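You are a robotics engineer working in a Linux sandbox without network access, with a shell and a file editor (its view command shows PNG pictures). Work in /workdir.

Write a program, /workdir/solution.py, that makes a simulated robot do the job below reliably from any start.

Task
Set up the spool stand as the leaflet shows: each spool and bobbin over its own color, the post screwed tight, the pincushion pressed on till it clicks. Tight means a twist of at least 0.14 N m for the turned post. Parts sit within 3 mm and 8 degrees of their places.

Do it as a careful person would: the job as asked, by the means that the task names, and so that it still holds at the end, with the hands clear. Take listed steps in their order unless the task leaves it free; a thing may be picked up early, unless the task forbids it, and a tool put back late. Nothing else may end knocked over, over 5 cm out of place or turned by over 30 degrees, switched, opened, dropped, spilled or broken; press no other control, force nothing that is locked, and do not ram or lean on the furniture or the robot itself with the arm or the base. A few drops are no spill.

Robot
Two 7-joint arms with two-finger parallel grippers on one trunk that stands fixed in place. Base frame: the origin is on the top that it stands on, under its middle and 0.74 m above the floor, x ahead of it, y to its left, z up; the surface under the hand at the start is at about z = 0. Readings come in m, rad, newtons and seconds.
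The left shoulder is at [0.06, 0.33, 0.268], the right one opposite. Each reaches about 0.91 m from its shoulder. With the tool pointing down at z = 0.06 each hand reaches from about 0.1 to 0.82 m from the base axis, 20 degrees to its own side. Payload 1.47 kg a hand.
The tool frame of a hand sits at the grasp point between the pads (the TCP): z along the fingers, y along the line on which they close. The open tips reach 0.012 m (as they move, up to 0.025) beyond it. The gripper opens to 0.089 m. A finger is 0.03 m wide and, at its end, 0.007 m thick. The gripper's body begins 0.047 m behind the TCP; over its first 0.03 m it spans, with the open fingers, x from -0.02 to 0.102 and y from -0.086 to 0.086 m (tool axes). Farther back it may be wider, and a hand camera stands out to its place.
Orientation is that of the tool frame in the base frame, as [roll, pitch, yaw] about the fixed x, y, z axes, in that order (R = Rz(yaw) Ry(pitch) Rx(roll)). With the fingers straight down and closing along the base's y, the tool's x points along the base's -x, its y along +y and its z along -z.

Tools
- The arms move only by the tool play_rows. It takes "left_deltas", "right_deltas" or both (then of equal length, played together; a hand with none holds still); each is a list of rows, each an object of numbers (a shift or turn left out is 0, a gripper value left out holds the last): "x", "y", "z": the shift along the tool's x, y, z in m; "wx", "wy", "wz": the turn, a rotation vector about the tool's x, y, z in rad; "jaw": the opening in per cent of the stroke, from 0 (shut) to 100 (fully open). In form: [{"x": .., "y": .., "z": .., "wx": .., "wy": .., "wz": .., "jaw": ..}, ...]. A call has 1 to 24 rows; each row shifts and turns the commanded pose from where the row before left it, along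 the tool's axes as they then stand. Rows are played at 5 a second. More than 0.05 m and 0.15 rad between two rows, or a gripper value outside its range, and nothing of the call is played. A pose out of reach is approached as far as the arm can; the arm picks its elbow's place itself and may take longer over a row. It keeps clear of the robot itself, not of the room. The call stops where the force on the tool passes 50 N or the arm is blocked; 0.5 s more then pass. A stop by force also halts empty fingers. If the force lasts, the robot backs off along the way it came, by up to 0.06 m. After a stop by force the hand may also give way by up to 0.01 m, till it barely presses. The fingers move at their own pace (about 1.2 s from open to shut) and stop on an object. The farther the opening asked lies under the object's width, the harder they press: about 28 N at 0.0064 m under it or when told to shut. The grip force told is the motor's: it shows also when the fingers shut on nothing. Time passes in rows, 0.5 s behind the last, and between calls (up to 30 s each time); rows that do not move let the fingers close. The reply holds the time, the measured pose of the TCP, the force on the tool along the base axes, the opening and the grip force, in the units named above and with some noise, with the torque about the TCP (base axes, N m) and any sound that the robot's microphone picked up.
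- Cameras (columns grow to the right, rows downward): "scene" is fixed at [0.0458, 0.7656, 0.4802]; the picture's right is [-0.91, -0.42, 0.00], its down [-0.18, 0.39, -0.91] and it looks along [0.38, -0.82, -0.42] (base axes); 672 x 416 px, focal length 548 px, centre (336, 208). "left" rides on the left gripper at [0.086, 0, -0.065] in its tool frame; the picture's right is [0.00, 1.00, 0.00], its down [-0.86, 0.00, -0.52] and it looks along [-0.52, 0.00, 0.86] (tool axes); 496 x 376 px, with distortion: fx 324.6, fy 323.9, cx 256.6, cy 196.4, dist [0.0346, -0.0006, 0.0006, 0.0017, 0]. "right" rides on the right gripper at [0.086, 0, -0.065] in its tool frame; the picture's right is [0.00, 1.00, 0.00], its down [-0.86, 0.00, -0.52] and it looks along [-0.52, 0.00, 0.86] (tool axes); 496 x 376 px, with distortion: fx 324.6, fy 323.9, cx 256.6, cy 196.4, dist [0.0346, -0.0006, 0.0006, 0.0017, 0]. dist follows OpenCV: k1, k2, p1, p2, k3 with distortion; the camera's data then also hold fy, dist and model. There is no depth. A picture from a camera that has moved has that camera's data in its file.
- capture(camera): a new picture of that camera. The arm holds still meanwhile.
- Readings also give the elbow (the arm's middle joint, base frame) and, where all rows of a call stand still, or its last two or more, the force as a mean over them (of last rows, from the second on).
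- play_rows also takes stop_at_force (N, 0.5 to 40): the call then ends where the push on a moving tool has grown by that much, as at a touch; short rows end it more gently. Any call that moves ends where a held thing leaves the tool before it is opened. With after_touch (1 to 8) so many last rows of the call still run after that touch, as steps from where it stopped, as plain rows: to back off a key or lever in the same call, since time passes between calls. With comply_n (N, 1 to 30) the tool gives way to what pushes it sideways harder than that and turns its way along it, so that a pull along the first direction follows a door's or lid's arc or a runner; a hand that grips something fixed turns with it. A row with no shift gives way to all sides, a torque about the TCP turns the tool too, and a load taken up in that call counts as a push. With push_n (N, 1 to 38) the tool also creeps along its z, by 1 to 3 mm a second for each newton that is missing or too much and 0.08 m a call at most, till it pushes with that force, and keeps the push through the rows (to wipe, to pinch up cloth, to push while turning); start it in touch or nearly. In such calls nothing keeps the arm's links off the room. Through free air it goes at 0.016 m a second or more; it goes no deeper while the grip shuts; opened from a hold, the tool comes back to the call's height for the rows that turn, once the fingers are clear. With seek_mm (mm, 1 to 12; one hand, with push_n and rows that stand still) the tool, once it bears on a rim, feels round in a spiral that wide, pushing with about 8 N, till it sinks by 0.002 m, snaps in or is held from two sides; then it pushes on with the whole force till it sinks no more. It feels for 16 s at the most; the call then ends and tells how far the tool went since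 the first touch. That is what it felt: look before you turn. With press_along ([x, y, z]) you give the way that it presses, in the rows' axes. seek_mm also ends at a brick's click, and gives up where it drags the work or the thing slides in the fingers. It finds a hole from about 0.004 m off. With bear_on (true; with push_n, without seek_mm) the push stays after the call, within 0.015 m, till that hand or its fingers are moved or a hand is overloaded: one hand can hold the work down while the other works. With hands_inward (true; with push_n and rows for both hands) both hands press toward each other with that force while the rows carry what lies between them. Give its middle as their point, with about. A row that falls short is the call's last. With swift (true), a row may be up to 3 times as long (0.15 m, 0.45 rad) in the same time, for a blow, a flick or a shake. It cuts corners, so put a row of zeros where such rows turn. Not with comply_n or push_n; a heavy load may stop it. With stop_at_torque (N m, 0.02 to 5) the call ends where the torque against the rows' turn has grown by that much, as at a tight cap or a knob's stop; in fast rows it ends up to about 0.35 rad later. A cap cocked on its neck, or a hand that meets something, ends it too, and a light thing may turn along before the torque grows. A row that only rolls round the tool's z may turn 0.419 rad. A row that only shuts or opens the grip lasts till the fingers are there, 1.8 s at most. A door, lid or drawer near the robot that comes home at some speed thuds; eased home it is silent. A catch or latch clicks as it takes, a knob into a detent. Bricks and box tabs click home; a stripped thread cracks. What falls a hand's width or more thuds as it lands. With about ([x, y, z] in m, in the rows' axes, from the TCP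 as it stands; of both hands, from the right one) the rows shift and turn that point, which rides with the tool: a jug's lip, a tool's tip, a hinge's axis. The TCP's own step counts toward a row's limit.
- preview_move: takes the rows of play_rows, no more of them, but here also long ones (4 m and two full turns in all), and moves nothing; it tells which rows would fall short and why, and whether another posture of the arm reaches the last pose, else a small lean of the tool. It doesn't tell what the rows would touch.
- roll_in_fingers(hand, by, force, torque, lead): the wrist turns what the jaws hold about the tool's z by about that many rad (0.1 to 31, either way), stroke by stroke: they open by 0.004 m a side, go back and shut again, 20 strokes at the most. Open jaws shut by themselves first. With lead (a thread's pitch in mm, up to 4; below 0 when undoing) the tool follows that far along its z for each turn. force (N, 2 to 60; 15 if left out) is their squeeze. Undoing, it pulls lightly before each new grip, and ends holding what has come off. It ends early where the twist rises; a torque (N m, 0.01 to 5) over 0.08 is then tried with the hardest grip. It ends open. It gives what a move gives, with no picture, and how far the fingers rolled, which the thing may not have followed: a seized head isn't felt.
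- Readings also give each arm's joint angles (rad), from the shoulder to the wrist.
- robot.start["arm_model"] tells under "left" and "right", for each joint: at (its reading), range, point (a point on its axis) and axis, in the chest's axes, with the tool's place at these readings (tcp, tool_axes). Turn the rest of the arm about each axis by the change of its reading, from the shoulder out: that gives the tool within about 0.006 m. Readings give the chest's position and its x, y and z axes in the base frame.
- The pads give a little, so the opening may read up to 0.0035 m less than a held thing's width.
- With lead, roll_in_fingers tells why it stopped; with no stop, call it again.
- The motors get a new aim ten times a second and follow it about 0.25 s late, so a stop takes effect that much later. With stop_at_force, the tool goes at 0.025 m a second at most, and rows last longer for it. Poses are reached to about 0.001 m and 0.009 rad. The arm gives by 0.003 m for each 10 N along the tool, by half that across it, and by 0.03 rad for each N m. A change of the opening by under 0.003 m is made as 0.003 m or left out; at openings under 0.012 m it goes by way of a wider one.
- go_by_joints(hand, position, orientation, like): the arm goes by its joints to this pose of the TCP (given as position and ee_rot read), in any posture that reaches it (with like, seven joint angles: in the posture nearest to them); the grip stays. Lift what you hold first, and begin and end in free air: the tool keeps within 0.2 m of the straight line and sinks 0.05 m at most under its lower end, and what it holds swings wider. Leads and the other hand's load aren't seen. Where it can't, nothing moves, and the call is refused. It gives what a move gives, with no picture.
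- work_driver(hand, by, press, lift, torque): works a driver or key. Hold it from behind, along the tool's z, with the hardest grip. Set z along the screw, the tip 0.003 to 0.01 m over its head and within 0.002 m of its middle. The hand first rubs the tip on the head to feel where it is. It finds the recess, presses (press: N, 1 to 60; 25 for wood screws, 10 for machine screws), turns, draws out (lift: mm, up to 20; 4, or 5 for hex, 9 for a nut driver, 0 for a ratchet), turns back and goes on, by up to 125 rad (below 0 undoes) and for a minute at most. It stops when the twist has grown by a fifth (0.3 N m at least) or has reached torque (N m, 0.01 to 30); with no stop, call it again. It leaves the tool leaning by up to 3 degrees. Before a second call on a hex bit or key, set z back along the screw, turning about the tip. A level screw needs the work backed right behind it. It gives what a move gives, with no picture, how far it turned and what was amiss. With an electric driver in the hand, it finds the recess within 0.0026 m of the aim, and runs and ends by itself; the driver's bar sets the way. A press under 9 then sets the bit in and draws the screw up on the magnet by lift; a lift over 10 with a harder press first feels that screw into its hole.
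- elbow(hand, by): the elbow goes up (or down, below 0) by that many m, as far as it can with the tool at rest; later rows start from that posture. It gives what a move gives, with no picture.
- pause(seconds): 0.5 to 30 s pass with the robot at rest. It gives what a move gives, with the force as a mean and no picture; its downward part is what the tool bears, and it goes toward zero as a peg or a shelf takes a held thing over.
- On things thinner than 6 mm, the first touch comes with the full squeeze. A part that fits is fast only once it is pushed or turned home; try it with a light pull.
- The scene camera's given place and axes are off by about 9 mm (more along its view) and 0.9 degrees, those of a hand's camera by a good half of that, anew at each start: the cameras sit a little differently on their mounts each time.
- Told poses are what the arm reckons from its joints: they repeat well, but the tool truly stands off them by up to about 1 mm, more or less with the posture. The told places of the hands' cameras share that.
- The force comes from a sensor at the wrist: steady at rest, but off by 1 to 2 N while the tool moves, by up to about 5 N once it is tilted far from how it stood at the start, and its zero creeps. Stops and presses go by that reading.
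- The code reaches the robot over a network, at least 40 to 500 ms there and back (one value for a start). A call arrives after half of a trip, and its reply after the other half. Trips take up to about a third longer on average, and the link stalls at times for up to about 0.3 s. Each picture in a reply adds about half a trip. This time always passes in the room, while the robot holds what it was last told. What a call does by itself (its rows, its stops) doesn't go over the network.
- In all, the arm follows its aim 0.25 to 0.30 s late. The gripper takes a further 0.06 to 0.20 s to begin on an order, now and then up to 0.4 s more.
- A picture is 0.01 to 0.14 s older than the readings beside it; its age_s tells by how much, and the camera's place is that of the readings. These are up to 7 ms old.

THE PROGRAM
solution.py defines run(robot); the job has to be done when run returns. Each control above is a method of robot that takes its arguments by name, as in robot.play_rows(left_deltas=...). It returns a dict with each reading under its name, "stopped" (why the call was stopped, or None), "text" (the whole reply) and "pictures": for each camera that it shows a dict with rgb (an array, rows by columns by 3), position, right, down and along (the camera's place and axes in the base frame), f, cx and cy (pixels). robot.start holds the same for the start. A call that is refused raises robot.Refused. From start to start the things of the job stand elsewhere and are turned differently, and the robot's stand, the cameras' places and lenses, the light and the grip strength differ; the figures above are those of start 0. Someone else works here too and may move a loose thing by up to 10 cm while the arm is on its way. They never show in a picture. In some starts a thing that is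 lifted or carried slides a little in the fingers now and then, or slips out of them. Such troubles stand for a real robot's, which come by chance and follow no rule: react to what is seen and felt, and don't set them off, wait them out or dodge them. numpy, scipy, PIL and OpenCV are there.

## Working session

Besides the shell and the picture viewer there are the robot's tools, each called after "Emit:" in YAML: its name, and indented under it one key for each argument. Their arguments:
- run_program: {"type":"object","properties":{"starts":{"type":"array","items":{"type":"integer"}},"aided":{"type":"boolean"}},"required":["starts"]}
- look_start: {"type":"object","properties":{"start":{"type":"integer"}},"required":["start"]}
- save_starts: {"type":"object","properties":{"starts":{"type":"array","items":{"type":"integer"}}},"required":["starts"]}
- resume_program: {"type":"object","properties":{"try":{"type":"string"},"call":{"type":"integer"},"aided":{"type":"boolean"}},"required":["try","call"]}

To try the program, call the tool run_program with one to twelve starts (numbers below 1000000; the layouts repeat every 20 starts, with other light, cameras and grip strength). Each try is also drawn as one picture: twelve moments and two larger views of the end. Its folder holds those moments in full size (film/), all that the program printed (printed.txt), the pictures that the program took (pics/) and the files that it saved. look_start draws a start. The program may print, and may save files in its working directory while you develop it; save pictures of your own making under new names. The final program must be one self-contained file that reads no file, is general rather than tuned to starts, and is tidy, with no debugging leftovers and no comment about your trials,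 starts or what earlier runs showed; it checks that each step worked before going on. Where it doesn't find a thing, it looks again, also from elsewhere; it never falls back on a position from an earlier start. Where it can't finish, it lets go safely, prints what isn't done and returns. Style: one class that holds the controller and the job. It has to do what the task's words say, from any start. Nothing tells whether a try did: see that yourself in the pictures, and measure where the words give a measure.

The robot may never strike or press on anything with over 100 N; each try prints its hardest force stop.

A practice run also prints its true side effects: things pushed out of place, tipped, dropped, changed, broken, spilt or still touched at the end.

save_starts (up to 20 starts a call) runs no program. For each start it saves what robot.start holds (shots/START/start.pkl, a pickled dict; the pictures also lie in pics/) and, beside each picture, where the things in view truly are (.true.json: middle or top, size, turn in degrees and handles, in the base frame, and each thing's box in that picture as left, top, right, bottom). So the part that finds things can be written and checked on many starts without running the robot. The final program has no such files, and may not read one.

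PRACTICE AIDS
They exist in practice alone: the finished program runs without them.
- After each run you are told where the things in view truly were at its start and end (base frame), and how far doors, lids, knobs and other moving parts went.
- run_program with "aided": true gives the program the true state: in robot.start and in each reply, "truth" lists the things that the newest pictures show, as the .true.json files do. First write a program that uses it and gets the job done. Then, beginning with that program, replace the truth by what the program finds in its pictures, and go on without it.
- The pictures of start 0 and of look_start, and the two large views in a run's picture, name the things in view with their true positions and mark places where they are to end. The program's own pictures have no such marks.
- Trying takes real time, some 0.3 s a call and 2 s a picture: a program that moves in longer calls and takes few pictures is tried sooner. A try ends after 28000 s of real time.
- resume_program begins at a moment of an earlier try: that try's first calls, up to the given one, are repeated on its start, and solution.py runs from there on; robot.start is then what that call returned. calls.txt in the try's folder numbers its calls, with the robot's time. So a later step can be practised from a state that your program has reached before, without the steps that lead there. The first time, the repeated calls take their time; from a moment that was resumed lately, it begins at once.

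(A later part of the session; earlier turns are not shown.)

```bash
def viewpoints(camera, target, reach, yaws, elevations, aside):
    """Tool poses whose camera sees `target` from these directions, `aside` of the picture's middle."""
    level = np.arcsin(camera.told_axes[2, 2])
    axes = np.array([pointing_down(yaw, level - elevation) for yaw, elevation in zip(yaws, elevations)])
    return target - axes @ (camera.told_at + camera.told_axes @ [*aside, reach]), axes


'''
open('src/3_space.py','w').write(s)

s=open('src/1_basics.py').read()
s=s.replace("MOST_BEND = np.array([4, 4, 4, 2.93, 4, 4, 4])\n","""MOST_BEND = np.array([4, 4, 4, 2.93, 4, 4, 4])
FLOOR_ROOM, TRAVEL_ROOM, HOVER = 0.0012, 0.015, 0.065
TIGHT_TWIST, TRIED_TWIST = 0.14, 0.2
""")
s=s.replace('flat=(0, 90), profile=[\n        (-21','flat=(0, 90), grip=(-21, 21, 20), bite=0.003,\n                    drops=(0, 0.005, 0.01), profile=[\n        (-21')
s=s.replace('flat=(0, 90), profile=[\n        (-6','flat=(0, 90), grip=(-6, 6, 10), bite=0.0025,\n                     drops=(0, 0.003, 0.006, 0.009), profile=[\n        (-6')
s=s.replace('flat=(0,), profile','flat=(0,), grip=(-49.5, -19, 24), bite=0.003,\n                   straight_grip=(34, 41, 7), drops=(0,), profile')
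s=s.replace('flat=(0, 77, 180), profile','flat=(0, 77, 180), grip=(3, 9, 6), bite=0.008,\n                      straight_grip=(3, 9, 6), drops=(0,), profile')
open('src/1_basics.py','w').write(s)

s=open('src/2_vision.py').read()
s=s.replace('''def moved_base(base, change):
    return Record(at=base.at + [change[0], change[1], 0], yaw=base.yaw + change[2] / PAD_RING, order=base.order)
''','''def moved_base(base, x, y, round_it, z=0.0):
    return Record(at=base.at + [x, y, z], yaw=base.yaw + round_it / PAD_RING, order=base.order)


def fit_base(view, base):
    """The base as its pads' edges show it in one view, with the shares of them `seen` and `matched`."""
    def pixels(x):
        return project(view, pad_rims(moved_base(base, *x), EDGE_SWELL))

    def misses(x):
        return np.sum((pixels(x) - edge) * normal, axis=-1)

    x = np.zeros(4)
    for reach in (7, 3, 2):
        edge, normal, weight = measure_rims(view, pixels(x), reach)
        x = least_squares(lambda x: np.append(misses(x) * weight, (x + [0, 0, 0, base.at[2]]) * [300, 300, 300, 1500]),
                          x, loss="cauchy", f_scale=reach / 3, x_scale=1e-3).x
    seen = sample(view.clear, pixels(x))
    found = moved_base(base, *x)
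    found.seen, found.matched = seen.mean(), np.sum(weight * (np.abs(misses(x)) < 1)) / (seen.sum() + 1)
    return found
''')
s=s.replace("pad_places(moved_base(base, x[6:]))","pad_places(moved_base(base, *x[6:9]))").replace("pad_rims(moved_base(base, x[6:]), x[9])","pad_rims(moved_base(base, *x[6:9]), x[9])")
s=s.replace('''    return moved_base(base, x[6:]), np.median(np.abs(fit.fun)), len(spotted), x''','''    return moved_base(base, *x[6:9]), len(spotted) >= 4 and np.median(np.abs(fit.fun)) < 0.5''')
s=s.replace("Gives the base and the misfit in pixels.","Gives the base, and whether the fit is good.")
s=s.replace('''    base = spotted[-1][1]
''','''    if not spotted:
        raise RuntimeError("the base isn't in view")
    base = spotted[-1][1]
''')
s=s.replace('''def shades_of(tone):''','''def make_camera(picture, at, axes):
    """A hand camera's told mount in the tool frame, from a picture taken at this tool pose."""
    return Record(told_at=(picture["position"] - at) @ axes, told_axes=axes.T @ told_axes(picture),
                  error=np.zeros(6), white=np.ones(3))


def shades_of(tone):''')
s=s.replace('''def search_part(''','''def fit_held(part, view, hold):
    """Where a part sits between the pads, in the tool frame, given where it is thought to sit."""
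    chance = np.random.default_rng(0)
    closing = view.tool_axes[:, 1]
    expected = Record(at=view.tool_at + view.tool_axes @ hold.at, axis=view.tool_axes @ hold.axis)

    def vary(places, axes, scale):
        slide = chance.normal(size=places.shape) * [0.004, 0, 0.004] * scale @ view.tool_axes.T
        return places + slide, unit(axes + np.cross(closing, axes) * chance.normal(size=(len(axes), 1)) * 0.2 * scale)

    def between_pads(at, axis):
        return np.append((at - expected.at) @ view.tool_axes / [0.001, 0.0002, 0.001],
                         (axis - expected.axis) @ view.tool_axes / [0.05, 0.003, 0.05])

    guess = evolve(part, [view], *vary(np.tile(expected.at, (64, 1)), np.tile(expected.axis, (64, 1)), 1.5), vary)
    fit = best_fit(part, [view], [expected, guess], between_pads, hops=4)
    fit.at, fit.axis = (fit.at - view.tool_at) @ view.tool_axes, unit(fit.axis @ view.tool_axes * [1, 0, 1])
    return fit


def search_part(''')
open('src/2_vision.py','w').write(s)
s=open('src/1_basics.py').read()
s=s.replace("PIN_TOP, STUD_TOP = 0.081, 0.030\n","PIN_TOP, STUD_TOP = 0.081, 0.030\nEDGE_SWELL = -0.00013\n")
open('src/1_basics.py','w').write(s)
E
cat > src/4_job.py <<'E'
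class SpoolStand:
    """The controller of the two arms, what it knows of the table, and the job."""

    def __init__(self, robot):
        self.robot, self.state = robot, robot.start
        self.troubles = (RuntimeError, robot.Refused)
        self.arms = {hand: make_arm(robot.start, hand) for hand in HANDS}
        self.aims = {hand: self.pose(hand) for hand in HANDS}
        self.cameras = {hand: make_camera(robot.start["pictures"][hand], *self.pose(hand)) for hand in HANDS}
        self.parked = set()
        self.base, self.leaflet, self.boards, self.load = None, None, [], None
        kinds = [("post", "brown"), *product(("spool", "bobbin"), COLOURS), ("cushion", "red")]
        self.parts = [Record(kind=kind, colour=colour, at=None, axis=UP, last_seen=None, done=False,
                             name={"post": "post", "cushion": "pincushion"}.get(kind, f"{colour} {kind}"))
                      for kind, colour in kinds]

    # ---- The job

    def run(self):
        try:
            self.survey()
            for part in self.parts:
                below = self.part_below(part)
                if below is None or below.done:
                    self.install(part)
            self.inspect()
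        except self.troubles as trouble:
            print(f"Stopping: {trouble}")
        self.withdraw()
        undone = [part.name for part in self.parts if not part.done]
        print(f"Not done: {', '.join(undone)}." if undone else "The spool stand is set up.")

    def part_below(self, part):
        name = {"bobbin": f"{part.colour} spool", "cushion": "post"}.get(part.kind)
        return next((other for other in self.parts if other.name == name), None)

    def install(self, part):
        """Bring one part to its seat, turning it upright on the way and starting anew after a mishap."""
        for _ in range(9):
            try:
                self.move_once(part)
            except self.troubles as trouble:
                print(f"The {part.name}: {trouble}")
                self.recover()
            if part.done:
                print(f"The {part.name} is in place.")
                return

    def move_once(self, part):
        """Pick a part up and bring it as near to its end as one grasp can."""
        views, hand = self.locate(part)
        if self.is_seated(part) and part.kind in ("spool", "bobbin"):
            part.done = True
            return
        plan = self.plan(hand, part, self.aims_for(hand, part))
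        if plan is None:
            other = self.other(hand)
            if self.plan(other, part, self.aims_for(other, part)):
                views, hand = self.locate(part, other)
                plan = self.plan(hand, part, self.aims_for(hand, part))
        if plan is None:
            part = self.neighbour(part)
            views, hand = self.locate(part)
            plan = self.plan(hand, part, self.rests_for(hand, part))
        if plan is None:
            raise RuntimeError("no free grasp was found")
        self.pick(hand, part, plan.grasp, views)
        if plan.placing.goal.on_stand:
            self.mount(hand, part, plan.placing)
        else:
            self.set_down(hand, part, plan.placing)

    def neighbour(self, part):
        """The loose part that most likely blocks the way to this one."""
        gaps = [(distance(part_solid(part, 0.0), surface(other)).min(), k) for k, other in enumerate(self.parts)
                if other is not part and other.at is not None and not other.done]
        if not gaps or min(gaps)[0] > 0.04:
            raise RuntimeError("no free grasp was found")
        return self.parts[min(gaps)[1]]

    def pick(self, hand, part, grasp, views):
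        """Hover over a part, make sure that it is still there, grip it and lift it."""
        self.travel(hand, grasp.at + HOVER * UP, grasp.axes, grasp.joints, grasp.opening)
        view = self.look(hand)
        self.review([view], part)
        views = self.only(part, views + [view])
        fit = settle(part, views, fit_outline(part, views, part, resting(part, self.highest_at(part.at))),
                     self.highest_at(part.at))
        if not self.shows(part, views[-1]) or np.linalg.norm(fit.at - part.at) > 0.004:
            raise RuntimeError("it has been moved")
        part.at, part.axis = fit.at, fit.axis * np.sign(fit.axis @ part.axis)
        at, axes = tool_poses(grasp.hold.at, grasp.hold.axis, part.at, grasp.side * part.axis, grasp.axes[:, 1])
        if column_room(hand_balls(grasp.opening), at[None], axes[None], HOVER, self.solids(hand, part))[0] < -0.002:
            raise RuntimeError("something is in the way of the fingers")
        self.glide(hand, at + (HOVER - 0.01) * UP, axes)
        if self.descend(hand, at, 4.0) > 0.0025:
            raise RuntimeError("the fingers met something")
        self.set_jaws(hand, 0.0)
        now, axes = self.pose(hand)
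        self.load = Record(hand=hand, part=part, at=(part.at - now) @ axes * [1, 0, 1], axis=grasp.hold.axis)
        part.last_seen, part.at = part.at, None
        self.check_grip()
        self.glide(hand, self.aims[hand][0] + HOVER * UP)

    def set_down(self, hand, part, placing):
        """Lower the held part onto a free spot till it touches, and let go."""
        self.travel(hand, placing.at + (placing.goal.rise - placing.drop) * UP, placing.axes, placing.joints)
        self.check_hold(self.look(hand))
        at, axes = self.line_up(hand, part, placing.goal.at, placing)
        if self.descend(hand, at - 0.003 * UP * (placing.drop == 0), 2.5) > 0.009:
            raise RuntimeError("the spot to set it down on isn't free")
        self.release(hand)

    def mount(self, hand, part, placing):
        """Bring the held part over its pin, the stud or the tenon, put it on, and check it."""
        self.travel(hand, placing.at + (placing.goal.rise - placing.drop) * UP, placing.axes, placing.joints)
        for _ in range(3):
            view = self.look(hand)
            self.check_hold(view)
            if not self.check_base(view):
                self.find_base(hand)
                placing = best_placing(self.arms[hand], part, self.load, [self.seat_goal(part)], self.solids(hand))
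                if placing is None:
                    break
                self.travel(hand, placing.at + (placing.goal.rise - placing.drop) * UP, placing.axes, placing.joints)
                continue
            at, axes = self.line_up(hand, part, self.seat(part), placing)
            if self.thread_on(hand, part, at, placing.drop):
                if part.kind == "post":
                    self.screw_tight(hand, part, at)
                if part.kind == "cushion":
                    self.press_on(hand, part, at)
                self.release(hand)
                return self.confirm(hand, part)
            self.glide(hand, at + (placing.goal.rise - placing.drop) * UP, axes)
        raise RuntimeError("it didn't go on")

    def line_up(self, hand, part, goal, placing):
        """Hover so that the part, as it now sits in the fingers, is straight over a goal. Gives the end pose."""
        at, axes = tool_poses(self.load.at, self.load.axis, goal + placing.drop * UP, placing.way, placing.axes[:, 1])
        balls = hand_balls(self.opening(hand) + 0.006)
        for extra in [drop for drop in KINDS[part.kind].drops if drop + placing.drop <= KINDS[part.kind].drops[-1]]:
            if column_room(balls, at[None] + extra * UP, axes[None], placing.goal.rise, self.solids(hand))[0] > -0.002:
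                placing.drop += extra
                self.glide(hand, at + (placing.goal.rise - placing.drop + extra) * UP, axes)
                return at + extra * UP, axes
        raise RuntimeError("it has slid too far in the fingers")

    def thread_on(self, hand, part, at, drop):
        """Lower the held part over its pin, feeling for the hole if it lands on the tip. Tells whether it went on."""
        engaged = {"post": 0.007, "cushion": 0.004}.get(part.kind, 0.003)
        end = at - 0.0015 * UP * (drop == 0)
        self.descend(hand, end, 3.0)
        for _ in range(2):
            if self.pose(hand)[0][2] - at[2] < engaged:
                return True
            down = -self.aims[hand][1][2]
            self.play(hand, [{}] * 3, push_n=5, seek_mm=5, press_along=down.tolist())
            if self.pose(hand)[0][2] - at[2] > engaged:
                self.descend(hand, np.append(self.aims[hand][0][:2], end[2]), 4.0)
        return self.pose(hand)[0][2] - at[2] < engaged

    def screw_tight(self, hand, part, at):
        """Turn the post down its thread till the twist has risen, and try that twist by a last small turn."""
        now, axes = self.pose(hand)
        middle = now + axes @ self.load.at
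        if abs(self.load.at[0]) > 0.001 or angle_between(axes[:, 2], -UP) > 0.025:
            self.set_jaws(hand, 2 * KINDS["post"].radius + 0.008)
            self.glide(hand, np.append(middle[:2], now[2]), pointing_down(np.arctan2(axes[1, 0], axes[0, 0])))
        self.load, part.at, part.axis = None, self.seat(part), UP
        for _ in range(4):
            self.act(hand, self.robot.roll_in_fingers(hand=hand, by=25, force=20, torque=TRIED_TWIST, lead=1.0))
            if "twist" in (self.state["stopped"] or "") and self.holds_twist(hand):
                return
        raise RuntimeError("it didn't get tight")

    def holds_twist(self, hand):
        """Whether the post stands up to more than the twist that counts as tight."""
        self.set_jaws(hand, 0.0)
        before = self.twist(hand)
        for _ in range(12):
            at, axes = self.aims[hand]
            self.glide(hand, at, axes @ turn(0.05 * UP))
            twist = self.twist(hand) - before
            if twist > TIGHT_TWIST + 0.03:
                break
        self.set_jaws(hand, 2 * KINDS["post"].radius + 0.012)
        return twist > TIGHT_TWIST + 0.01

    def twist(self, hand):
        self.state = self.robot.pause(seconds=1.0)
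        return self.state[f"{hand}_torque"][2]

    def press_on(self, hand, part, at):
        """Press the pincushion straight down till it clicks."""
        for push in (24, 32, 38):
            self.play(hand, [{}] * 8, push_n=push, press_along=(-self.aims[hand][1][2]).tolist())
            if any(sound in self.state["text"] for sound in ("snap", "click")):
                return
        raise RuntimeError("it didn't click")

    def release(self, hand):
        """Open the jaws as far as there is room, and lift the hand off."""
        at, axes = self.pose(hand)
        if self.load:
            part, width = self.load.part, self.opening(hand)
            things = self.solids(hand)
            wide = next((width + spare for spare in (0.024, 0.014)
                         if column_room(hand_balls(width + spare), at[None] + 0.002 * UP, axes[None], HOVER, things)[0] > 0),
                        width + 0.008)
            part.at, part.axis, self.load = at + axes @ self.load.at, axes @ self.load.axis, None
            self.set_jaws(hand, wide)
        self.glide(hand, self.aims[hand][0] + 0.015 * UP, step=0.005)
        self.glide(hand, self.aims[hand][0] + (HOVER - 0.015) * UP)

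    def confirm(self, hand, part):
        """See whether a part sits on its seat, from where the hand is and, in doubt, from two more sides."""
        views = [self.look(hand)]
        for _ in range(3):
            if self.sits(part, views):
                part.at, part.axis, part.done = self.seat(part), UP, True
                return
            views.append(self.look_at(hand, self.seat(part), [view.yaw for view in views], elevation=0.85))
        raise RuntimeError("it isn't on its seat")

    def sits(self, part, views):
        seat = Record(at=self.seat(part), axis=UP)
        fit = fit_outline(part, self.only(part, views), seat,
                          lambda at, axis: np.append((at - seat.at)[:2] / 0.0005, axis[:2] / 0.01))
        return fit.merit > 0.35 and fit.share > 0 and np.linalg.norm(fit.at - seat.at) < 0.003

    def inspect(self):
        """Look the whole stand over from three sides."""
        hand, views = self.nearer_hand(self.base.at), []
        for _ in range(3):
            views.append(self.look_at(hand, self.base.at + 0.07 * UP, [view.yaw for view in views], 0.26, 0.8))
            self.check_base(views[-1])
        for part in self.parts:
            part.done = part.done and self.sits(part, views)

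    def recover(self):
        """After a mishap: put down what is still held, and get the working hand up and open."""
        if self.load:
            hand, part = self.load.hand, self.load.part
            try:
                self.glide(hand, self.aims[hand][0] + 0.03 * UP)
                placings = (best_placing(self.arms[hand], part, self.load, goals, self.solids(hand))
                            for goals in self.rests_for(hand, part))
                placing = next((placing for placing in placings if placing), None)
                if placing is None:
                    raise RuntimeError("there is no good way to put it down")
                self.set_down(hand, part, placing)
            except self.troubles as trouble:
                print(f"The {part.name}: {trouble}")
                if self.load:
                    self.descend(hand, self.aims[hand][0] * [1, 1, 0], 3.0)
                    self.release(hand)

    def withdraw(self):
        """Let go of everything and bring both hands clear of the work."""
        for step in (self.recover, *(lambda hand=hand: self.park(hand) for hand in HANDS)):
            try:
                step()
            except self.troubles as trouble:
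                print(f"While withdrawing: {trouble}")

    # ---- Planning

    def seat(self, part):
        on_pin = part.kind in ("spool", "bobbin")
        foot = pad_places(self.base)[COLOURS.index(part.colour)] - PAD_TOP * UP if on_pin else self.base.at
        return foot + KINDS[part.kind].seat * UP

    def is_seated(self, part):
        upright = abs(part.axis[2]) if KINDS[part.kind].reversible else part.axis[2]
        return np.linalg.norm(part.at - self.seat(part)) < 0.003 and upright > 0.99

    def seat_goal(self, part):
        shape = KINDS[part.kind]
        tip = {"post": STUD_TOP, "cushion": KINDS["post"].seat + KINDS["post"].half}.get(part.kind, PIN_TOP)
        return Record(at=self.seat(part), tilt=0.0, rise=tip + 0.02 - (shape.seat - shape.half), cost=0.0, on_stand=True)

    def aims_for(self, hand, part):
        """Lists of goals for a part, in the order to try them: its seat, then a rest on the way there."""
        yield [self.seat_goal(part)]
        yield from self.rests_for(hand, part)

    def rests_for(self, hand, part):
        """Lists of free spots for a part: to stand on upright, then to lie on."""
        for tilt in np.radians((0, 77, 95) if part.kind == "cushion" else (0, 90)):
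            way = np.array([np.sin(tilt), 0.0, np.cos(tilt)])
            foot = max(KINDS[part.kind].radius, KINDS[part.kind].half) if tilt else KINDS[part.kind].r[2] + 0.003
            yield [Record(at=spot + hang(part.kind, way) * UP, tilt=tilt, rise=0.05, cost=0.0, on_stand=False)
                   for spot in self.free_spots(hand, part, foot)]

    def free_spots(self, hand, part, foot):
        """A few level spots with room all round, near the part and the base."""
        spots = grid_points(np.arange(0.2, 0.5, 0.012), np.arange(-0.42, 0.42, 0.012), (0.0,))
        level = np.ones(len(spots), bool)
        for board in self.boards:
            off_edge = distance(solid(board.at, (*np.divide(board.size, 2), 1.0), turn(board.yaw * UP)), spots)
            level &= np.abs(off_edge) > foot + 0.008
            spots[off_edge < 0, 2] = BOARD_TOP
        loose = [thing for thing in self.solids(hand, part) if thing.margin > FLOOR_ROOM]
        room = np.min([distance(thing, spots + 0.025 * UP) for thing in loose]
                      + [np.linalg.norm(spots - self.base.at, axis=1) - BASE_RADIUS], axis=0) - foot
        from_shoulder = np.linalg.norm((spots - self.arms[hand].points[0])[:, :2], axis=1)
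        here = part.last_seen if part.at is None else part.at
        cost = (np.linalg.norm(spots - here, axis=1) + 0.5 * np.linalg.norm(spots - self.base.at, axis=1)
                + 5 * np.maximum(0.06 - room, 0) + 4 * np.maximum(0.3 - from_shoulder, 0)
                + 2 * np.maximum(0.13 - distance(self.leaflet_solid(), spots), 0))
        cost[~level | (room < 0.025)] = np.inf
        chosen = []
        while len(chosen) < 4 and np.isfinite(cost.min()):
            chosen.append(spots[cost.argmin()])
            cost[np.linalg.norm(spots - chosen[-1], axis=1) < 0.06] = np.inf
        return chosen

    def plan(self, hand, part, goal_lists):
        """The best grasp and placing for the first of these lists of goals that can be reached, or None."""
        arm, things = self.arms[hand], self.solids(hand, part)
        for goals, spare in ((goals, spare) for goals in goal_lists for spare in (0.013, 0.007) if goals):
            straight = goals[0].on_stand and part.kind in ("post", "cushion")
            if straight and part.axis[2] < 0.98:
                continue
            best, placings = None, {}
            for grasp in grasp_options(arm, part, rate_holds(part, goals[0].tilt, straight), spare, things):
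                key = (*grasp.hold.at, *grasp.hold.axis)
                if key not in placings:
                    if len(placings) >= (6 if best else 25):
                        continue
                    placings[key] = best_placing(arm, part, grasp.hold, goals, things)
                if placings[key] and (best is None or grasp.cost + placings[key].cost < best.cost):
                    best = Record(grasp=grasp, placing=placings[key], cost=grasp.cost + placings[key].cost)
            if best:
                return best
        return None

    def leaflet_solid(self):
        axes = leaflet_axes(self.leaflet)
        half = np.array([0.1, LEAFLET_WIDTH / 2, LEAFLET_LENGTH / 2])
        return solid(self.leaflet.at + axes @ (half * [1, 0, 1]), half, axes, 0.008)

    def solids(self, hand, but=None):
        """All that this hand has to keep clear of. What isn't known yet is taken to fill the table."""
        other = self.other(hand)
        things = [solid((0, 0, -1), (2, 2, 1), margin=FLOOR_ROOM), *ROOM_AND_MAST,
                  *arm_solids(self.arms[other], self.joints(other))]
        if self.base is None or self.leaflet is None:
            return things + [solid((0.5, 0, 0), (0.35, 0.6, 0.13), margin=FLOOR_ROOM)]
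        things.append(self.leaflet_solid())
        things += [solid(board.at, (*np.divide(board.size, 2) + 0.001, BOARD_TOP), turn(board.yaw * UP), FLOOR_ROOM)
                   for board in self.boards]
        things.append(solid(self.base.at, (BASE_RADIUS + 0.001, PAD_TOP), margin=FLOOR_ROOM))
        things.append(solid(self.base.at, (0.003, STUD_TOP), margin=0.002))
        things += [solid(pad * [1, 1, 0], (0.0022, PIN_TOP), margin=0.003) for pad in pad_places(self.base)]
        return things + [part_solid(part, FLOOR_ROOM if part.done and part.kind == "spool" else 0.002)
                         for part in self.parts if part is not but and part.at is not None]

    def highest_at(self, place):
        """How high the underside of a loose part may lie at this place."""
        return PAD_TOP if np.linalg.norm((place - self.base.at)[:2]) < BASE_RADIUS + 0.01 else BOARD_TOP

    def nearer_hand(self, place):
        return "left" if place[1] > self.base.at[1] else "right"

    @staticmethod
    def other(hand):
        return HANDS[1 - HANDS.index(hand)]

    # ---- Seeing

    def survey(self):
        """Look the table over with both hands, calibrate their cameras on the base, and find all things."""
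        views = {}
        for hand, side in zip(HANDS, (1, -1)):
            self.park(self.other(hand))
            pictures = []
            for x, y, yaw, elevation in ((0.28, 0.16, 90, 60), (0.39, 0.14, 180, 56), (0.29, 0.33, 270, 62)):
                yaws = side * np.radians(yaw + np.array([0, -15, 15, -30, 30, -50, 50]))
                self.go_to_view(hand, np.array([x, side * y - 0.03, 0]), 0.41, yaws, np.full(7, np.radians(elevation)),
                                np.arange(7.0))
                pictures.append(self.robot.capture(camera=hand)["pictures"][hand])
            self.cameras[hand].white = white_of(pictures)
            views[hand] = [make_view(picture, self.cameras[hand], self.opening(hand)) for picture in pictures]
        everything = views["left"] + views["right"]
        self.boards, self.leaflet = find_furniture(everything)
        self.base = self.likeliest_base(everything)
        if self.base is None:
            self.find_base("right")
        for hand in reversed(HANDS):
            self.calibrate(hand, views[hand])
        self.boards, self.leaflet = find_furniture(everything)
        for part in sorted(self.parts, key=lambda part: -KINDS[part.kind].radius * KINDS[part.kind].half):
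            self.search(part, everything)

    def likeliest_base(self, views):
        seen = [base for base in (spot_base(without(view, [leaflet_face(self.leaflet)])) for view in views) if base]
        return max(seen, key=lambda base: sum(np.linalg.norm(base.at - other.at) < 0.03 for other in seen), default=None)

    def find_base(self, hand):
        """Look for the base from farther off: round its last place, then across the table."""
        places = [np.array([0.32, y, 0.0]) for y in (-0.05, 0.15, -0.25)]
        for place in ([] if self.base is None else [self.base.at] * 2) + places:
            view = self.look_at(hand, place, [], 0.36, 1.3)
            seen = self.likeliest_base([without(view, self.held_outline())])
            if seen:
                return self.put_base(seen)
        raise RuntimeError("the base wasn't found")

    def put_base(self, base):
        self.base = base
        for part in self.parts:
            if part.done:
                part.at = self.seat(part)

    def check_base(self, view):
        """Update the base's place from a view. Tells False if the view shows that it is no longer there."""
        hidden = [surface(part) for part in self.parts if part.at is not None] + self.held_outline()
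        fit = fit_base(without(view, hidden), self.base)
        if fit.seen > 0.2 and fit.matched > 0.55:
            self.put_base(fit)
        return fit.seen < 0.2 or fit.matched > 0.35

    def calibrate(self, hand, far_views):
        """Find how this hand's camera truly sits, from views of the base all over its picture."""
        camera, views = self.cameras[hand], []
        shots = ((0.2, 1.1, (0.06, -0.02)), (0.22, 0.8, (-0.07, -0.02)), (0.17, 1.4, (0, -0.01)),
                 (0.24, 1.0, (0.09, -0.05)), (0.2, 1.2, (-0.06, -0.02)))
        for _ in range(2):
            for reach, elevation, aside in shots:
                views.append(self.look_at(hand, self.base.at + PAD_TOP * UP, [view.yaw for view in views[-4:]],
                                          reach, elevation, aside))
                self.base = self.likeliest_base(views[-1:]) or self.base
            self.base, good = calibrate(far_views + views, camera)
            for view in far_views + views:
                place_view(view, camera)
            if good:
                return
        raise RuntimeError(f"the {hand} camera couldn't be calibrated")

    def held_outline(self):
        if not self.load:
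            return []
        at, axes = self.pose(self.load.hand)
        return [surface(self.load.part, at + axes @ self.load.at, axes @ self.load.axis)]

    def only(self, part, views):
        """These views with all else hidden that could be taken for this part or could cover it."""
        hidden = [surface(other) for other in self.parts if other is not part and other.at is not None]
        hidden += [leaflet_face(self.leaflet)] + self.held_outline()
        if part.colour in COLOURS:
            hidden.append(pad_rims(self.base, 0.001)[COLOURS.index(part.colour)])
        if part.at is None:
            return [without(view, hidden) for view in views]
        return [without(view, [points for points in hidden if in_front(points, part, view)]) for view in views]

    def search(self, part, views):
        """Look for a part anywhere in these views."""
        part.at = None
        fit = search_part(part, self.only(part, views), self.highest_at)
        if fit and fit.merit > 0.4:
            part.at, part.axis, part.last_seen = fit.at, fit.axis, fit.at

    def shows(self, part, view):
        """Whether a view agrees with where a part is thought to be."""
        shown, due = likeness(part, [view], part.at[None], part.axis[None])
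        return shown[0] > -0.3 * due[0] or due[0] < 0.5 * KINDS[part.kind].half * KINDS[part.kind].radius

    def review(self, views, but):
        """Notice in these views whether any other loose part has been moved, and where to."""
        for part in self.parts:
            if part is not but and not part.done and part.at is not None:
                if not all(self.shows(part, view) for view in self.only(part, views)):
                    self.search(part, views)

    def locate(self, part, hand=None):
        """Measure a part closely from two sides, searching the table if it isn't where it was."""
        sweep = sorted(grid_points((0.15, 0.33, 0.5), (-0.42, -0.15, 0.12, 0.38), (0.0,)),
                       key=lambda place: np.linalg.norm(place - (self.base.at if part.last_seen is None else part.last_seen)))
        sweep = ([] if part.last_seen is None else [part.last_seen * [1, 1, 0]]) + sweep
        while part.at is not None or sweep:
            for _ in range(2):
                if part.at is not None:
                    using = hand or self.nearer_hand(part.at)
                    views = self.measure(using, part)
                    if views:
                        return views, using
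            part.at = None
            if sweep:
                place, views = sweep.pop(0), []
                for _ in range(2):
                    views.append(self.look_at(self.nearer_hand(place), place, [view.yaw for view in views], 0.34, 1.0))
                self.review(views, part)
                self.search(part, views)
        raise RuntimeError("it wasn't found")

    def measure(self, hand, part):
        """Take close views of a part and fit its pose to them. Gives the views, or None if it isn't there."""
        views = []
        for count in (2, 3):
            while len(views) < count:
                views.append(self.look_at(hand, part.at, [view.yaw for view in views], part=part))
            self.review(views, part)
            fit = measure_part(part, self.only(part, views), part.at, self.highest_at(part.at))
            if fit.merit > 0.45 and fit.share > 0.1 and np.sum((fit.seen > 0.4) & (fit.matched > 0.35)) >= 2:
                part.at, part.axis, part.last_seen = fit.at, fit.axis, fit.at
                return views
            if fit.share < 0.1:
                break
        self.search(part, views[-2:])
        return None

    def check_hold(self, view):
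        """See where the held part now sits between the pads."""
        fit = fit_held(self.load.part, view, self.load)
        if fit.merit > 0.35:
            self.load.at, self.load.axis = fit.at, fit.axis

    def look(self, hand):
        picture = self.robot.capture(camera=hand)["pictures"][hand]
        view = make_view(picture, self.cameras[hand], self.opening(hand))
        view.yaw = np.arctan2(-view.axes[1, 2], -view.axes[0, 2])
        return view

    def look_at(self, hand, target, used_yaws, reach=0.19, elevation=0.95, aside=(0, 0), part=None):
        """Take a view of a place from a side that is easy to reach and unlike those used before."""
        yaws, elevations = grid_points(np.arange(24) * np.pi / 12, elevation + np.array([0, 0.2, 0.45]), (0,)).T[:2]
        cost = 3 * (elevations - elevation)
        for used in used_yaws:
            cost += 3 * np.maximum(1.6 - np.abs(np.angle(np.exp(1j * (yaws - used)))), 0) ** 2
        if part:
            ways = np.cos(elevations)[:, None] * heading(yaws) + np.sin(elevations)[:, None] * UP
            sight = np.pad(target + ways[:, None] * np.arange(0.02, 0.15, 0.01)[:, None], ((0, 0), (0, 0), (0, 1)))
            others = [part_solid(other, 0.0) for other in self.parts if other is not part and other.at is not None]
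            cost += 150 * (0.03 - clearance(others, sight))
        self.go_to_view(hand, target, reach, yaws, elevations, cost, aside)
        return self.look(hand)

    def go_to_view(self, hand, target, reach, yaws, elevations, cost, aside=(0, 0)):
        self.park(self.other(hand))
        for farther in (0.0, 0.05, 0.11):
            places, axes = viewpoints(self.cameras[hand], target, reach + farther, yaws, elevations, aside)
            if self.go_to_best(hand, places, axes, cost):
                return
        raise RuntimeError("no place to look from can be reached")

    # ---- Moving

    def pose(self, hand):
        return (np.array(self.state[f"{hand}_position"]),
                Rotation.from_euler("xyz", self.state[f"{hand}_ee_rot"]).as_matrix())

    def joints(self, hand):
        return np.array(self.state[f"{hand}_joint angles"])

    def opening(self, hand):
        return self.state[f"{hand}_grip_width"]

    def balls(self, hand, opening=None):
        """The hand and what it holds, at the present opening and at the given one."""
        balls = [hand_balls(width) for width in {self.opening(hand), opening} - {None}]
        if self.load and self.load.hand == hand:
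            balls.append(held_balls(self.load.part, self.load))
        return np.vstack(balls)

    def travel_solids(self, hand):
        """The solids, and a slab as high as a loose part, wherever one may have been put."""
        return self.solids(hand) + [solid((0, 0, 0), (2, 2, 0.055))]

    def park(self, hand):
        if hand not in self.parked:
            yaws = np.arange(12) * np.pi / 6
            places = np.tile([0.29, 0.43 if hand == "left" else -0.47, 0.3], (len(yaws), 1))
            if not self.go_to_best(hand, places, np.array([pointing_down(yaw) for yaw in yaws]), 0 * yaws):
                raise RuntimeError(f"the {hand} arm can't be put out of the way")
            self.parked.add(hand)

    def go_to_best(self, hand, places, axes, cost):
        """Go, with open jaws unless they hold something, to the best of these poses. Tells whether one would do."""
        opening = None if self.load and self.load.hand == hand else STROKE
        joints, effort = postures(self.arms[hand], places, axes, self.balls(hand, opening), self.travel_solids(hand),
                                  TRAVEL_ROOM)
        cost = cost + effort + 0.15 * np.abs(joints - self.joints(hand)).max(axis=1)
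        if np.isfinite(cost.min()):
            self.travel(hand, places[cost.argmin()], axes[cost.argmin()], joints[cost.argmin()], opening)
        return np.isfinite(cost.min())

    def travel(self, hand, at, axes, joints, opening=None):
        """Go to a pose in this posture: up, across by the joints, and down again as far as needed."""
        arm = self.arms[hand]
        self.parked.discard(hand)
        lift, way = find_way(arm, self.joints(hand), joints, self.balls(hand, opening), self.travel_solids(hand))
        if lift:
            self.glide(hand, self.aims[hand][0] + lift * UP)
        if opening and abs(opening - self.opening(hand)) > 0.002:
            self.set_jaws(hand, opening)
        for posture, place, frame in zip(way, *forward(arm, np.array(way))[:2]):
            self.act(hand, self.robot.go_by_joints(hand=hand, position=place.tolist(), like=posture.tolist(),
                                                   orientation=Rotation.from_matrix(frame).as_euler("xyz").tolist()))
            if self.state["stopped"]:
                raise RuntimeError(f"the arm was stopped on its way: {self.state['stopped']}")
            self.aims[hand] = place, frame
        if np.linalg.norm(self.aims[hand][0] - at) > 0.002:
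            self.glide(hand, at, axes)

    def glide(self, hand, at, axes=None, step=0.02, **options):
        """Move the tool in a straight line."""
        start, start_axes = self.aims[hand]
        axes = start_axes if axes is None else axes
        twist = Rotation.from_matrix(start_axes.T @ axes).as_rotvec()
        count = int(max(1, np.ceil(np.linalg.norm(at - start) / step), np.ceil(np.linalg.norm(twist) / 0.08)))
        rows = [dict(zip(("x", "y", "z", "wx", "wy", "wz"),
                         (np.append((at - start) @ start_axes @ turn(twist * k / count), twist) / count).tolist()))
                for k in range(count)]
        for first in range(0, count, 24):
            self.play(hand, rows[first:first + 24], **options)
            if self.state["stopped"]:
                if not options:
                    raise RuntimeError(f"the arm was stopped: {self.state['stopped']}")
                return
        self.aims[hand] = at, axes
        if np.linalg.norm(self.pose(hand)[0] - at) > 0.006:
            self.aims[hand] = self.pose(hand)
            raise RuntimeError("the arm fell short")

    def descend(self, hand, at, force):
        """Go gently to a place below, till something is touched. Gives the height that is left."""
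        axes = self.aims[hand][1]
        for _ in range(3):
            before = self.pose(hand)[0][2]
            self.glide(hand, at, axes, step=0.005, stop_at_force=force)
            left = self.pose(hand)[0][2] - at[2]
            if not self.state["stopped"] or left < 0.005 or before - self.pose(hand)[0][2] < 0.003:
                break
        return left

    def set_jaws(self, hand, opening):
        aim = self.aims[hand]
        self.play(hand, [{"jaw": float(np.clip(100 * opening / STROKE, 0, 100))}])
        self.aims[hand] = self.aims[hand] if self.state["stopped"] else aim

    def play(self, hand, rows, **options):
        self.act(hand, self.robot.play_rows(**{f"{hand}_deltas": rows}, **options))

    def act(self, hand, reply):
        """Take in the reply to a move, and make sure that what was held is still there."""
        self.state = reply
        self.aims[hand] = self.pose(hand)
        if self.load:
            self.check_grip()

    def check_grip(self):
        part = self.load.part
        if not 0.55 < self.opening(self.load.hand) / (2 * KINDS[part.kind].radius) < 1.12:
            part.last_seen, self.load = self.pose(self.load.hand)[0] * [1, 1, 0], None
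            raise RuntimeError("it isn't between the fingers")


def run(robot):
    SpoolStand(robot).run()
E
python - <<'E'
s=open('/workdir/src/3_space.py').read()
s=s.replace('''def part_solid(''','''# The room beside and behind the table, and the mast between the arms.
ROOM_AND_MAST = [solid((0, 1.56, 0), (2, 1, 0.4), margin=0.002), solid((0, -1.62, 0), (2, 1, 0.4), margin=0.002),
                 solid((-1.2, 0, 0), (1, 2, 0.4), margin=0.002), solid((-0.02, 0, 0), (0.1, 0.05, 0.125), margin=0.008),
                 rod((0, 0, 0.1), (-0.18, 0, 0.95), 0.025, 0.01)]


def part_solid(''')
open('/workdir/src/3_space.py','w').write(s)
s=open('/workdir/src/2_vision.py').read()
s=s.replace('''def likeness(''','''def in_front(points, part, view):
    """Whether the thing with these points may cover a part in a view, as it isn't behind it."""
    thing_depth, part_depth = (np.median(np.linalg.norm(a - view.at, axis=1)) for a in (points, surface(part)))
    return thing_depth < part_depth + 0.004


def likeness(''')
open('/workdir/src/2_vision.py','w').write(s)
E
cat > dev/build.sh <<'E'
#!/bin/bash
# build.sh [dev]  -> solution.py (with the logging hooks if "dev")
cd /workdir; cat src/*.py > solution.py
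[ "$1" = dev ] && cat dev/hooks.py >> solution.py
python -m py_compile solution.py && wc -l solution.py
E
chmod +x dev/build.sh
```

```text
(no output)
```

```bash
cd /workdir && ls && wc -l src/*.py && cat dev/build.sh && cat src/1_basics.py
```

```text
dev
pics
runs
shots
solution.py
src
start0
v
  143 src/1_basics.py
  484 src/2_vision.py
  333 src/3_space.py
  661 src/4_job.py
 1621 total
#!/bin/bash
# build.sh [dev]  -> solution.py (with the logging hooks if "dev")
cd /workdir; cat src/*.py > solution.py
[ "$1" = dev ] && cat dev/hooks.py >> solution.py
python -m py_compile solution.py && wc -l solution.py
"""Set up the spool stand in the leaflet's order: post, spools, bobbins, pincushion.

The hand cameras are calibrated on the stand's coloured pads, and every part is
measured by fitting its outline to the pictures. Grasps and arm postures are chosen
against a model of the table's things. Each step is checked by feel and by sight.
All lengths are in metres and all poses in the base frame, unless said otherwise.
"""
from itertools import product
from types import SimpleNamespace as Record

import cv2
import numpy as np
from scipy.optimize import least_squares
from scipy.spatial.transform import Rotation

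HANDS = ("left", "right")
COLOURS = ("red", "yellow", "blue")
UP = np.array([0.0, 0.0, 1.0])
STROKE = 0.0888
EASY_POSTURE = np.array([0.5, -0.2, 0.0, 2.1, 0.0, 1.2, 0.0])
POSTURE_WEIGHTS = np.array([0.25, 0.5, 0.8, 0.4, 0.5, 0.3, 0.2])
MOST_BEND = np.array([4, 4, 4, 2.93, 4, 4, 4])
FLOOR_ROOM, TRAVEL_ROOM, HOVER = 0.0012, 0.015, 0.065
TIGHT_TWIST, TRIED_TWIST = 0.14, 0.2

BASE_RADIUS, BASE_TOP = 0.071, 0.018
PAD_RING, PAD_RADIUS, PAD_TOP = 0.046, 0.0187, 0.019
PIN_TOP, STUD_TOP = 0.081, 0.030
EDGE_SWELL = -0.00013
BOARD_SIZES, BOARD_TOP = ((0.22, 0.16), (0.16, 0.16)), 0.008
LEAFLET_WIDTH, LEAFLET_LENGTH, LEAFLET_LEAN = 0.42, 0.30, 0.49

# Each kind of part is a turned shape about its middle, z up as on the finished stand. Its
# profile holds (z, radius, finish from here on) in mm; the finish "own" is the part's colour.
# seat is the height of its middle on the stand. In degrees, tilts are the ways that it is
# likely to lie, and flat the exact ones on level ground.
KINDS = {
    "spool": Record(seat=0.040, reversible=True, tilts=(0, 18, 90), flat=(0, 90), grip=(-21, 21, 20), bite=0.003,
                    drops=(0, 0.005, 0.01), profile=[
        (-21, 0, "hole"), (-21, 3.1, "wood"), (-21, 15, "wood"), (-17.7, 15, "wood"), (-17.7, 14.2, "own"),
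        (17.7, 14.2, "wood"), (17.7, 15, "wood"), (21, 15, "wood"), (21, 3.1, "hole"), (21, 0, "")]),
    "bobbin": Record(seat=0.067, reversible=True, tilts=(0, 37, 90), flat=(0, 90), grip=(-6, 6, 10), bite=0.0025,
                     drops=(0, 0.003, 0.006, 0.009), profile=[
        (-6, 0, "hole"), (-6, 2.8, "own"), (-6, 10, "own"), (-4, 9.5, "own"), (4, 9.5, "own"), (6, 10, "own"),
        (6, 2.8, "hole"), (6, 0, "")]),
    "post": Record(seat=0.0675, reversible=False, tilts=(0, 83, 97), flat=(0,), grip=(-49.5, -19, 24), bite=0.003,
                   straight_grip=(34, 41, 7), drops=(0,), profile=[
        (-49.5, 0, "hole"), (-49.5, 3.2, "own"), (-49.5, 13, "own"), (-19, 13, "own"), (-10.8, 7.8, "own"),
        (1, 10.4, "own"), (11, 10.9, "own"), (29, 7.8, "own"), (34, 12.6, "own"), (41, 12.6, "own"),
        (41, 4.8, "wood"), (49.5, 4.8, "wood"), (49.5, 0, "")]),
    "cushion": Record(seat=0.131, reversible=False, tilts=(0, 77, 180), flat=(0, 77, 180), grip=(3, 9, 6), bite=0.008,
                      straight_grip=(3, 9, 6), drops=(0,), profile=[
        (-24, 0, "hole"), (-24, 5, "brown"), (-24, 16.3, "brown"), (-12.5, 16.3, "brown"), (-9, 21.5, "brown"),
        (-7.5, 19.5, "own"), (-2, 23.5, "own"), (3, 25.4, "own"), (9, 25.5, "own"), (15, 23.2, "own"),
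        (20, 18.2, "own"), (23, 11.5, "green"), (24, 7, "green"), (24, 0, "")]),
}


def unit(v):
    v = np.asarray(v, float)
    return v / np.maximum(np.linalg.norm(v, axis=-1, keepdims=True), 1e-12)


def turn(vector):
    return Rotation.from_rotvec(vector).as_matrix()


def heading(angle):
    """Level unit vectors at these angles from the base's x."""
    return np.stack([np.cos(angle), np.sin(angle), np.zeros_like(angle, dtype=float)], axis=-1)


def frame_about(axis):
    """Axes, as columns, with this z and a level x."""
    level = unit(np.cross(UP, axis) + [1e-9, 0.0, 0.0])
    return np.stack([level, np.cross(axis, level), axis], axis=-1)


def angle_between(a, b):
    return float(np.arccos(np.clip(np.dot(a, b), -1.0, 1.0)))


def pointing_down(yaw, lean=0.0):
    """Tool axes with the camera on the side `yaw`, the hand leaning to that side by `lean`."""
    x = heading(yaw)
    return np.column_stack([x, np.cross(x, UP), -UP]) @ turn([0.0, -lean, 0.0])


def tip_reach(opening):
    """How far the fingertips stand beyond the tool point at this opening."""
    return np.sqrt(0.055 ** 2 - (opening / 2 - 0.0089) ** 2) - 0.030


def finger_corners(opening, side):
    """The corners of one finger in the tool frame."""
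    tip = tip_reach(opening)
    return np.array([(x, side * (opening / 2 + y), tip - z) for x in (-0.015, 0.015)
                     for y, z in ((0, 0), (0.007, 0), (0.013, 0.012), (0.016, 0.06), (0, 0.06))])


def mesh(profile, segments, step):
    """Faces and edges of a turned shape, cut into so many segments and into rings `step` apart."""
    rings = []
    for (z0, r0, finish), (z1, r1, _) in zip(profile, profile[1:]):
        count = int(np.ceil(np.hypot(z1 - z0, r1 - r0) / 1e3 / step))
        rings += [(z0 + (z1 - z0) * i / count, r0 + (r1 - r0) * i / count, finish) for i in range(count)]
    z, r = np.array([ring[:2] for ring in rings] + [profile[-1][:2]]).T[..., None, None] / 1e3
    finish = np.repeat([ring[2] for ring in rings], segments).reshape(-1, segments)
    corners = r * heading(np.linspace(0, 2 * np.pi, segments + 1)) + z * UP
    round_it, up_it = np.diff(corners, axis=1), np.diff(corners, axis=0)
    area = np.cross(round_it[1:] + round_it[:-1], up_it[:, 1:] + up_it[:, :-1]) / 4
    normal, ring_middle = unit(area), corners[:, :-1] + round_it / 2
    crease = (np.sum(normal[1:] * normal[:-1], axis=-1) < 0.5) | (finish[1:] != finish[:-1]) & (finish[1:] != "green")

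    def both(on_rings, on_seams):
        return np.concatenate([a.reshape(-1, *a.shape[2:]) for a in (on_rings, on_seams)])

    return Record(
        faces=((ring_middle[1:] + ring_middle[:-1]) / 2).reshape(-1, 3), area=area.reshape(-1, 3),
        finish=finish.ravel(), edges=both(ring_middle[1:-1], (corners[:-1] + up_it / 2)[:, :-1]),
        run=both(round_it[1:-1], up_it[:, :-1]), crease=both(crease, np.zeros(finish.shape, bool)),
        one_side=both(normal[1:], normal), other_side=both(normal[:-1], np.roll(normal, 1, axis=1)))


for shape in KINDS.values():
    shape.z, shape.r = np.array([point[:2] for point in shape.profile]).T / 1e3
    shape.half, shape.radius = shape.z.max(), shape.r.max()
    shape.coarse = mesh(shape.profile, 14, shape.radius / 2.4)
    shape.fine = mesh(shape.profile, 48, 0.0025)


def hang(kind, axis):
    """How far a part with this axis reaches below its middle."""
    rise = np.asarray(axis)[..., 2, None]
    return np.max(KINDS[kind].r * np.sqrt(np.maximum(1 - rise ** 2, 0)) - KINDS[kind].z * rise, axis=-1)


def girth(kind, z):
    """A part's radius at these heights above its middle."""
    shape = KINDS[kind]
    return np.interp(z, shape.z + 1e-9 * np.arange(len(shape.z)), shape.r)
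```

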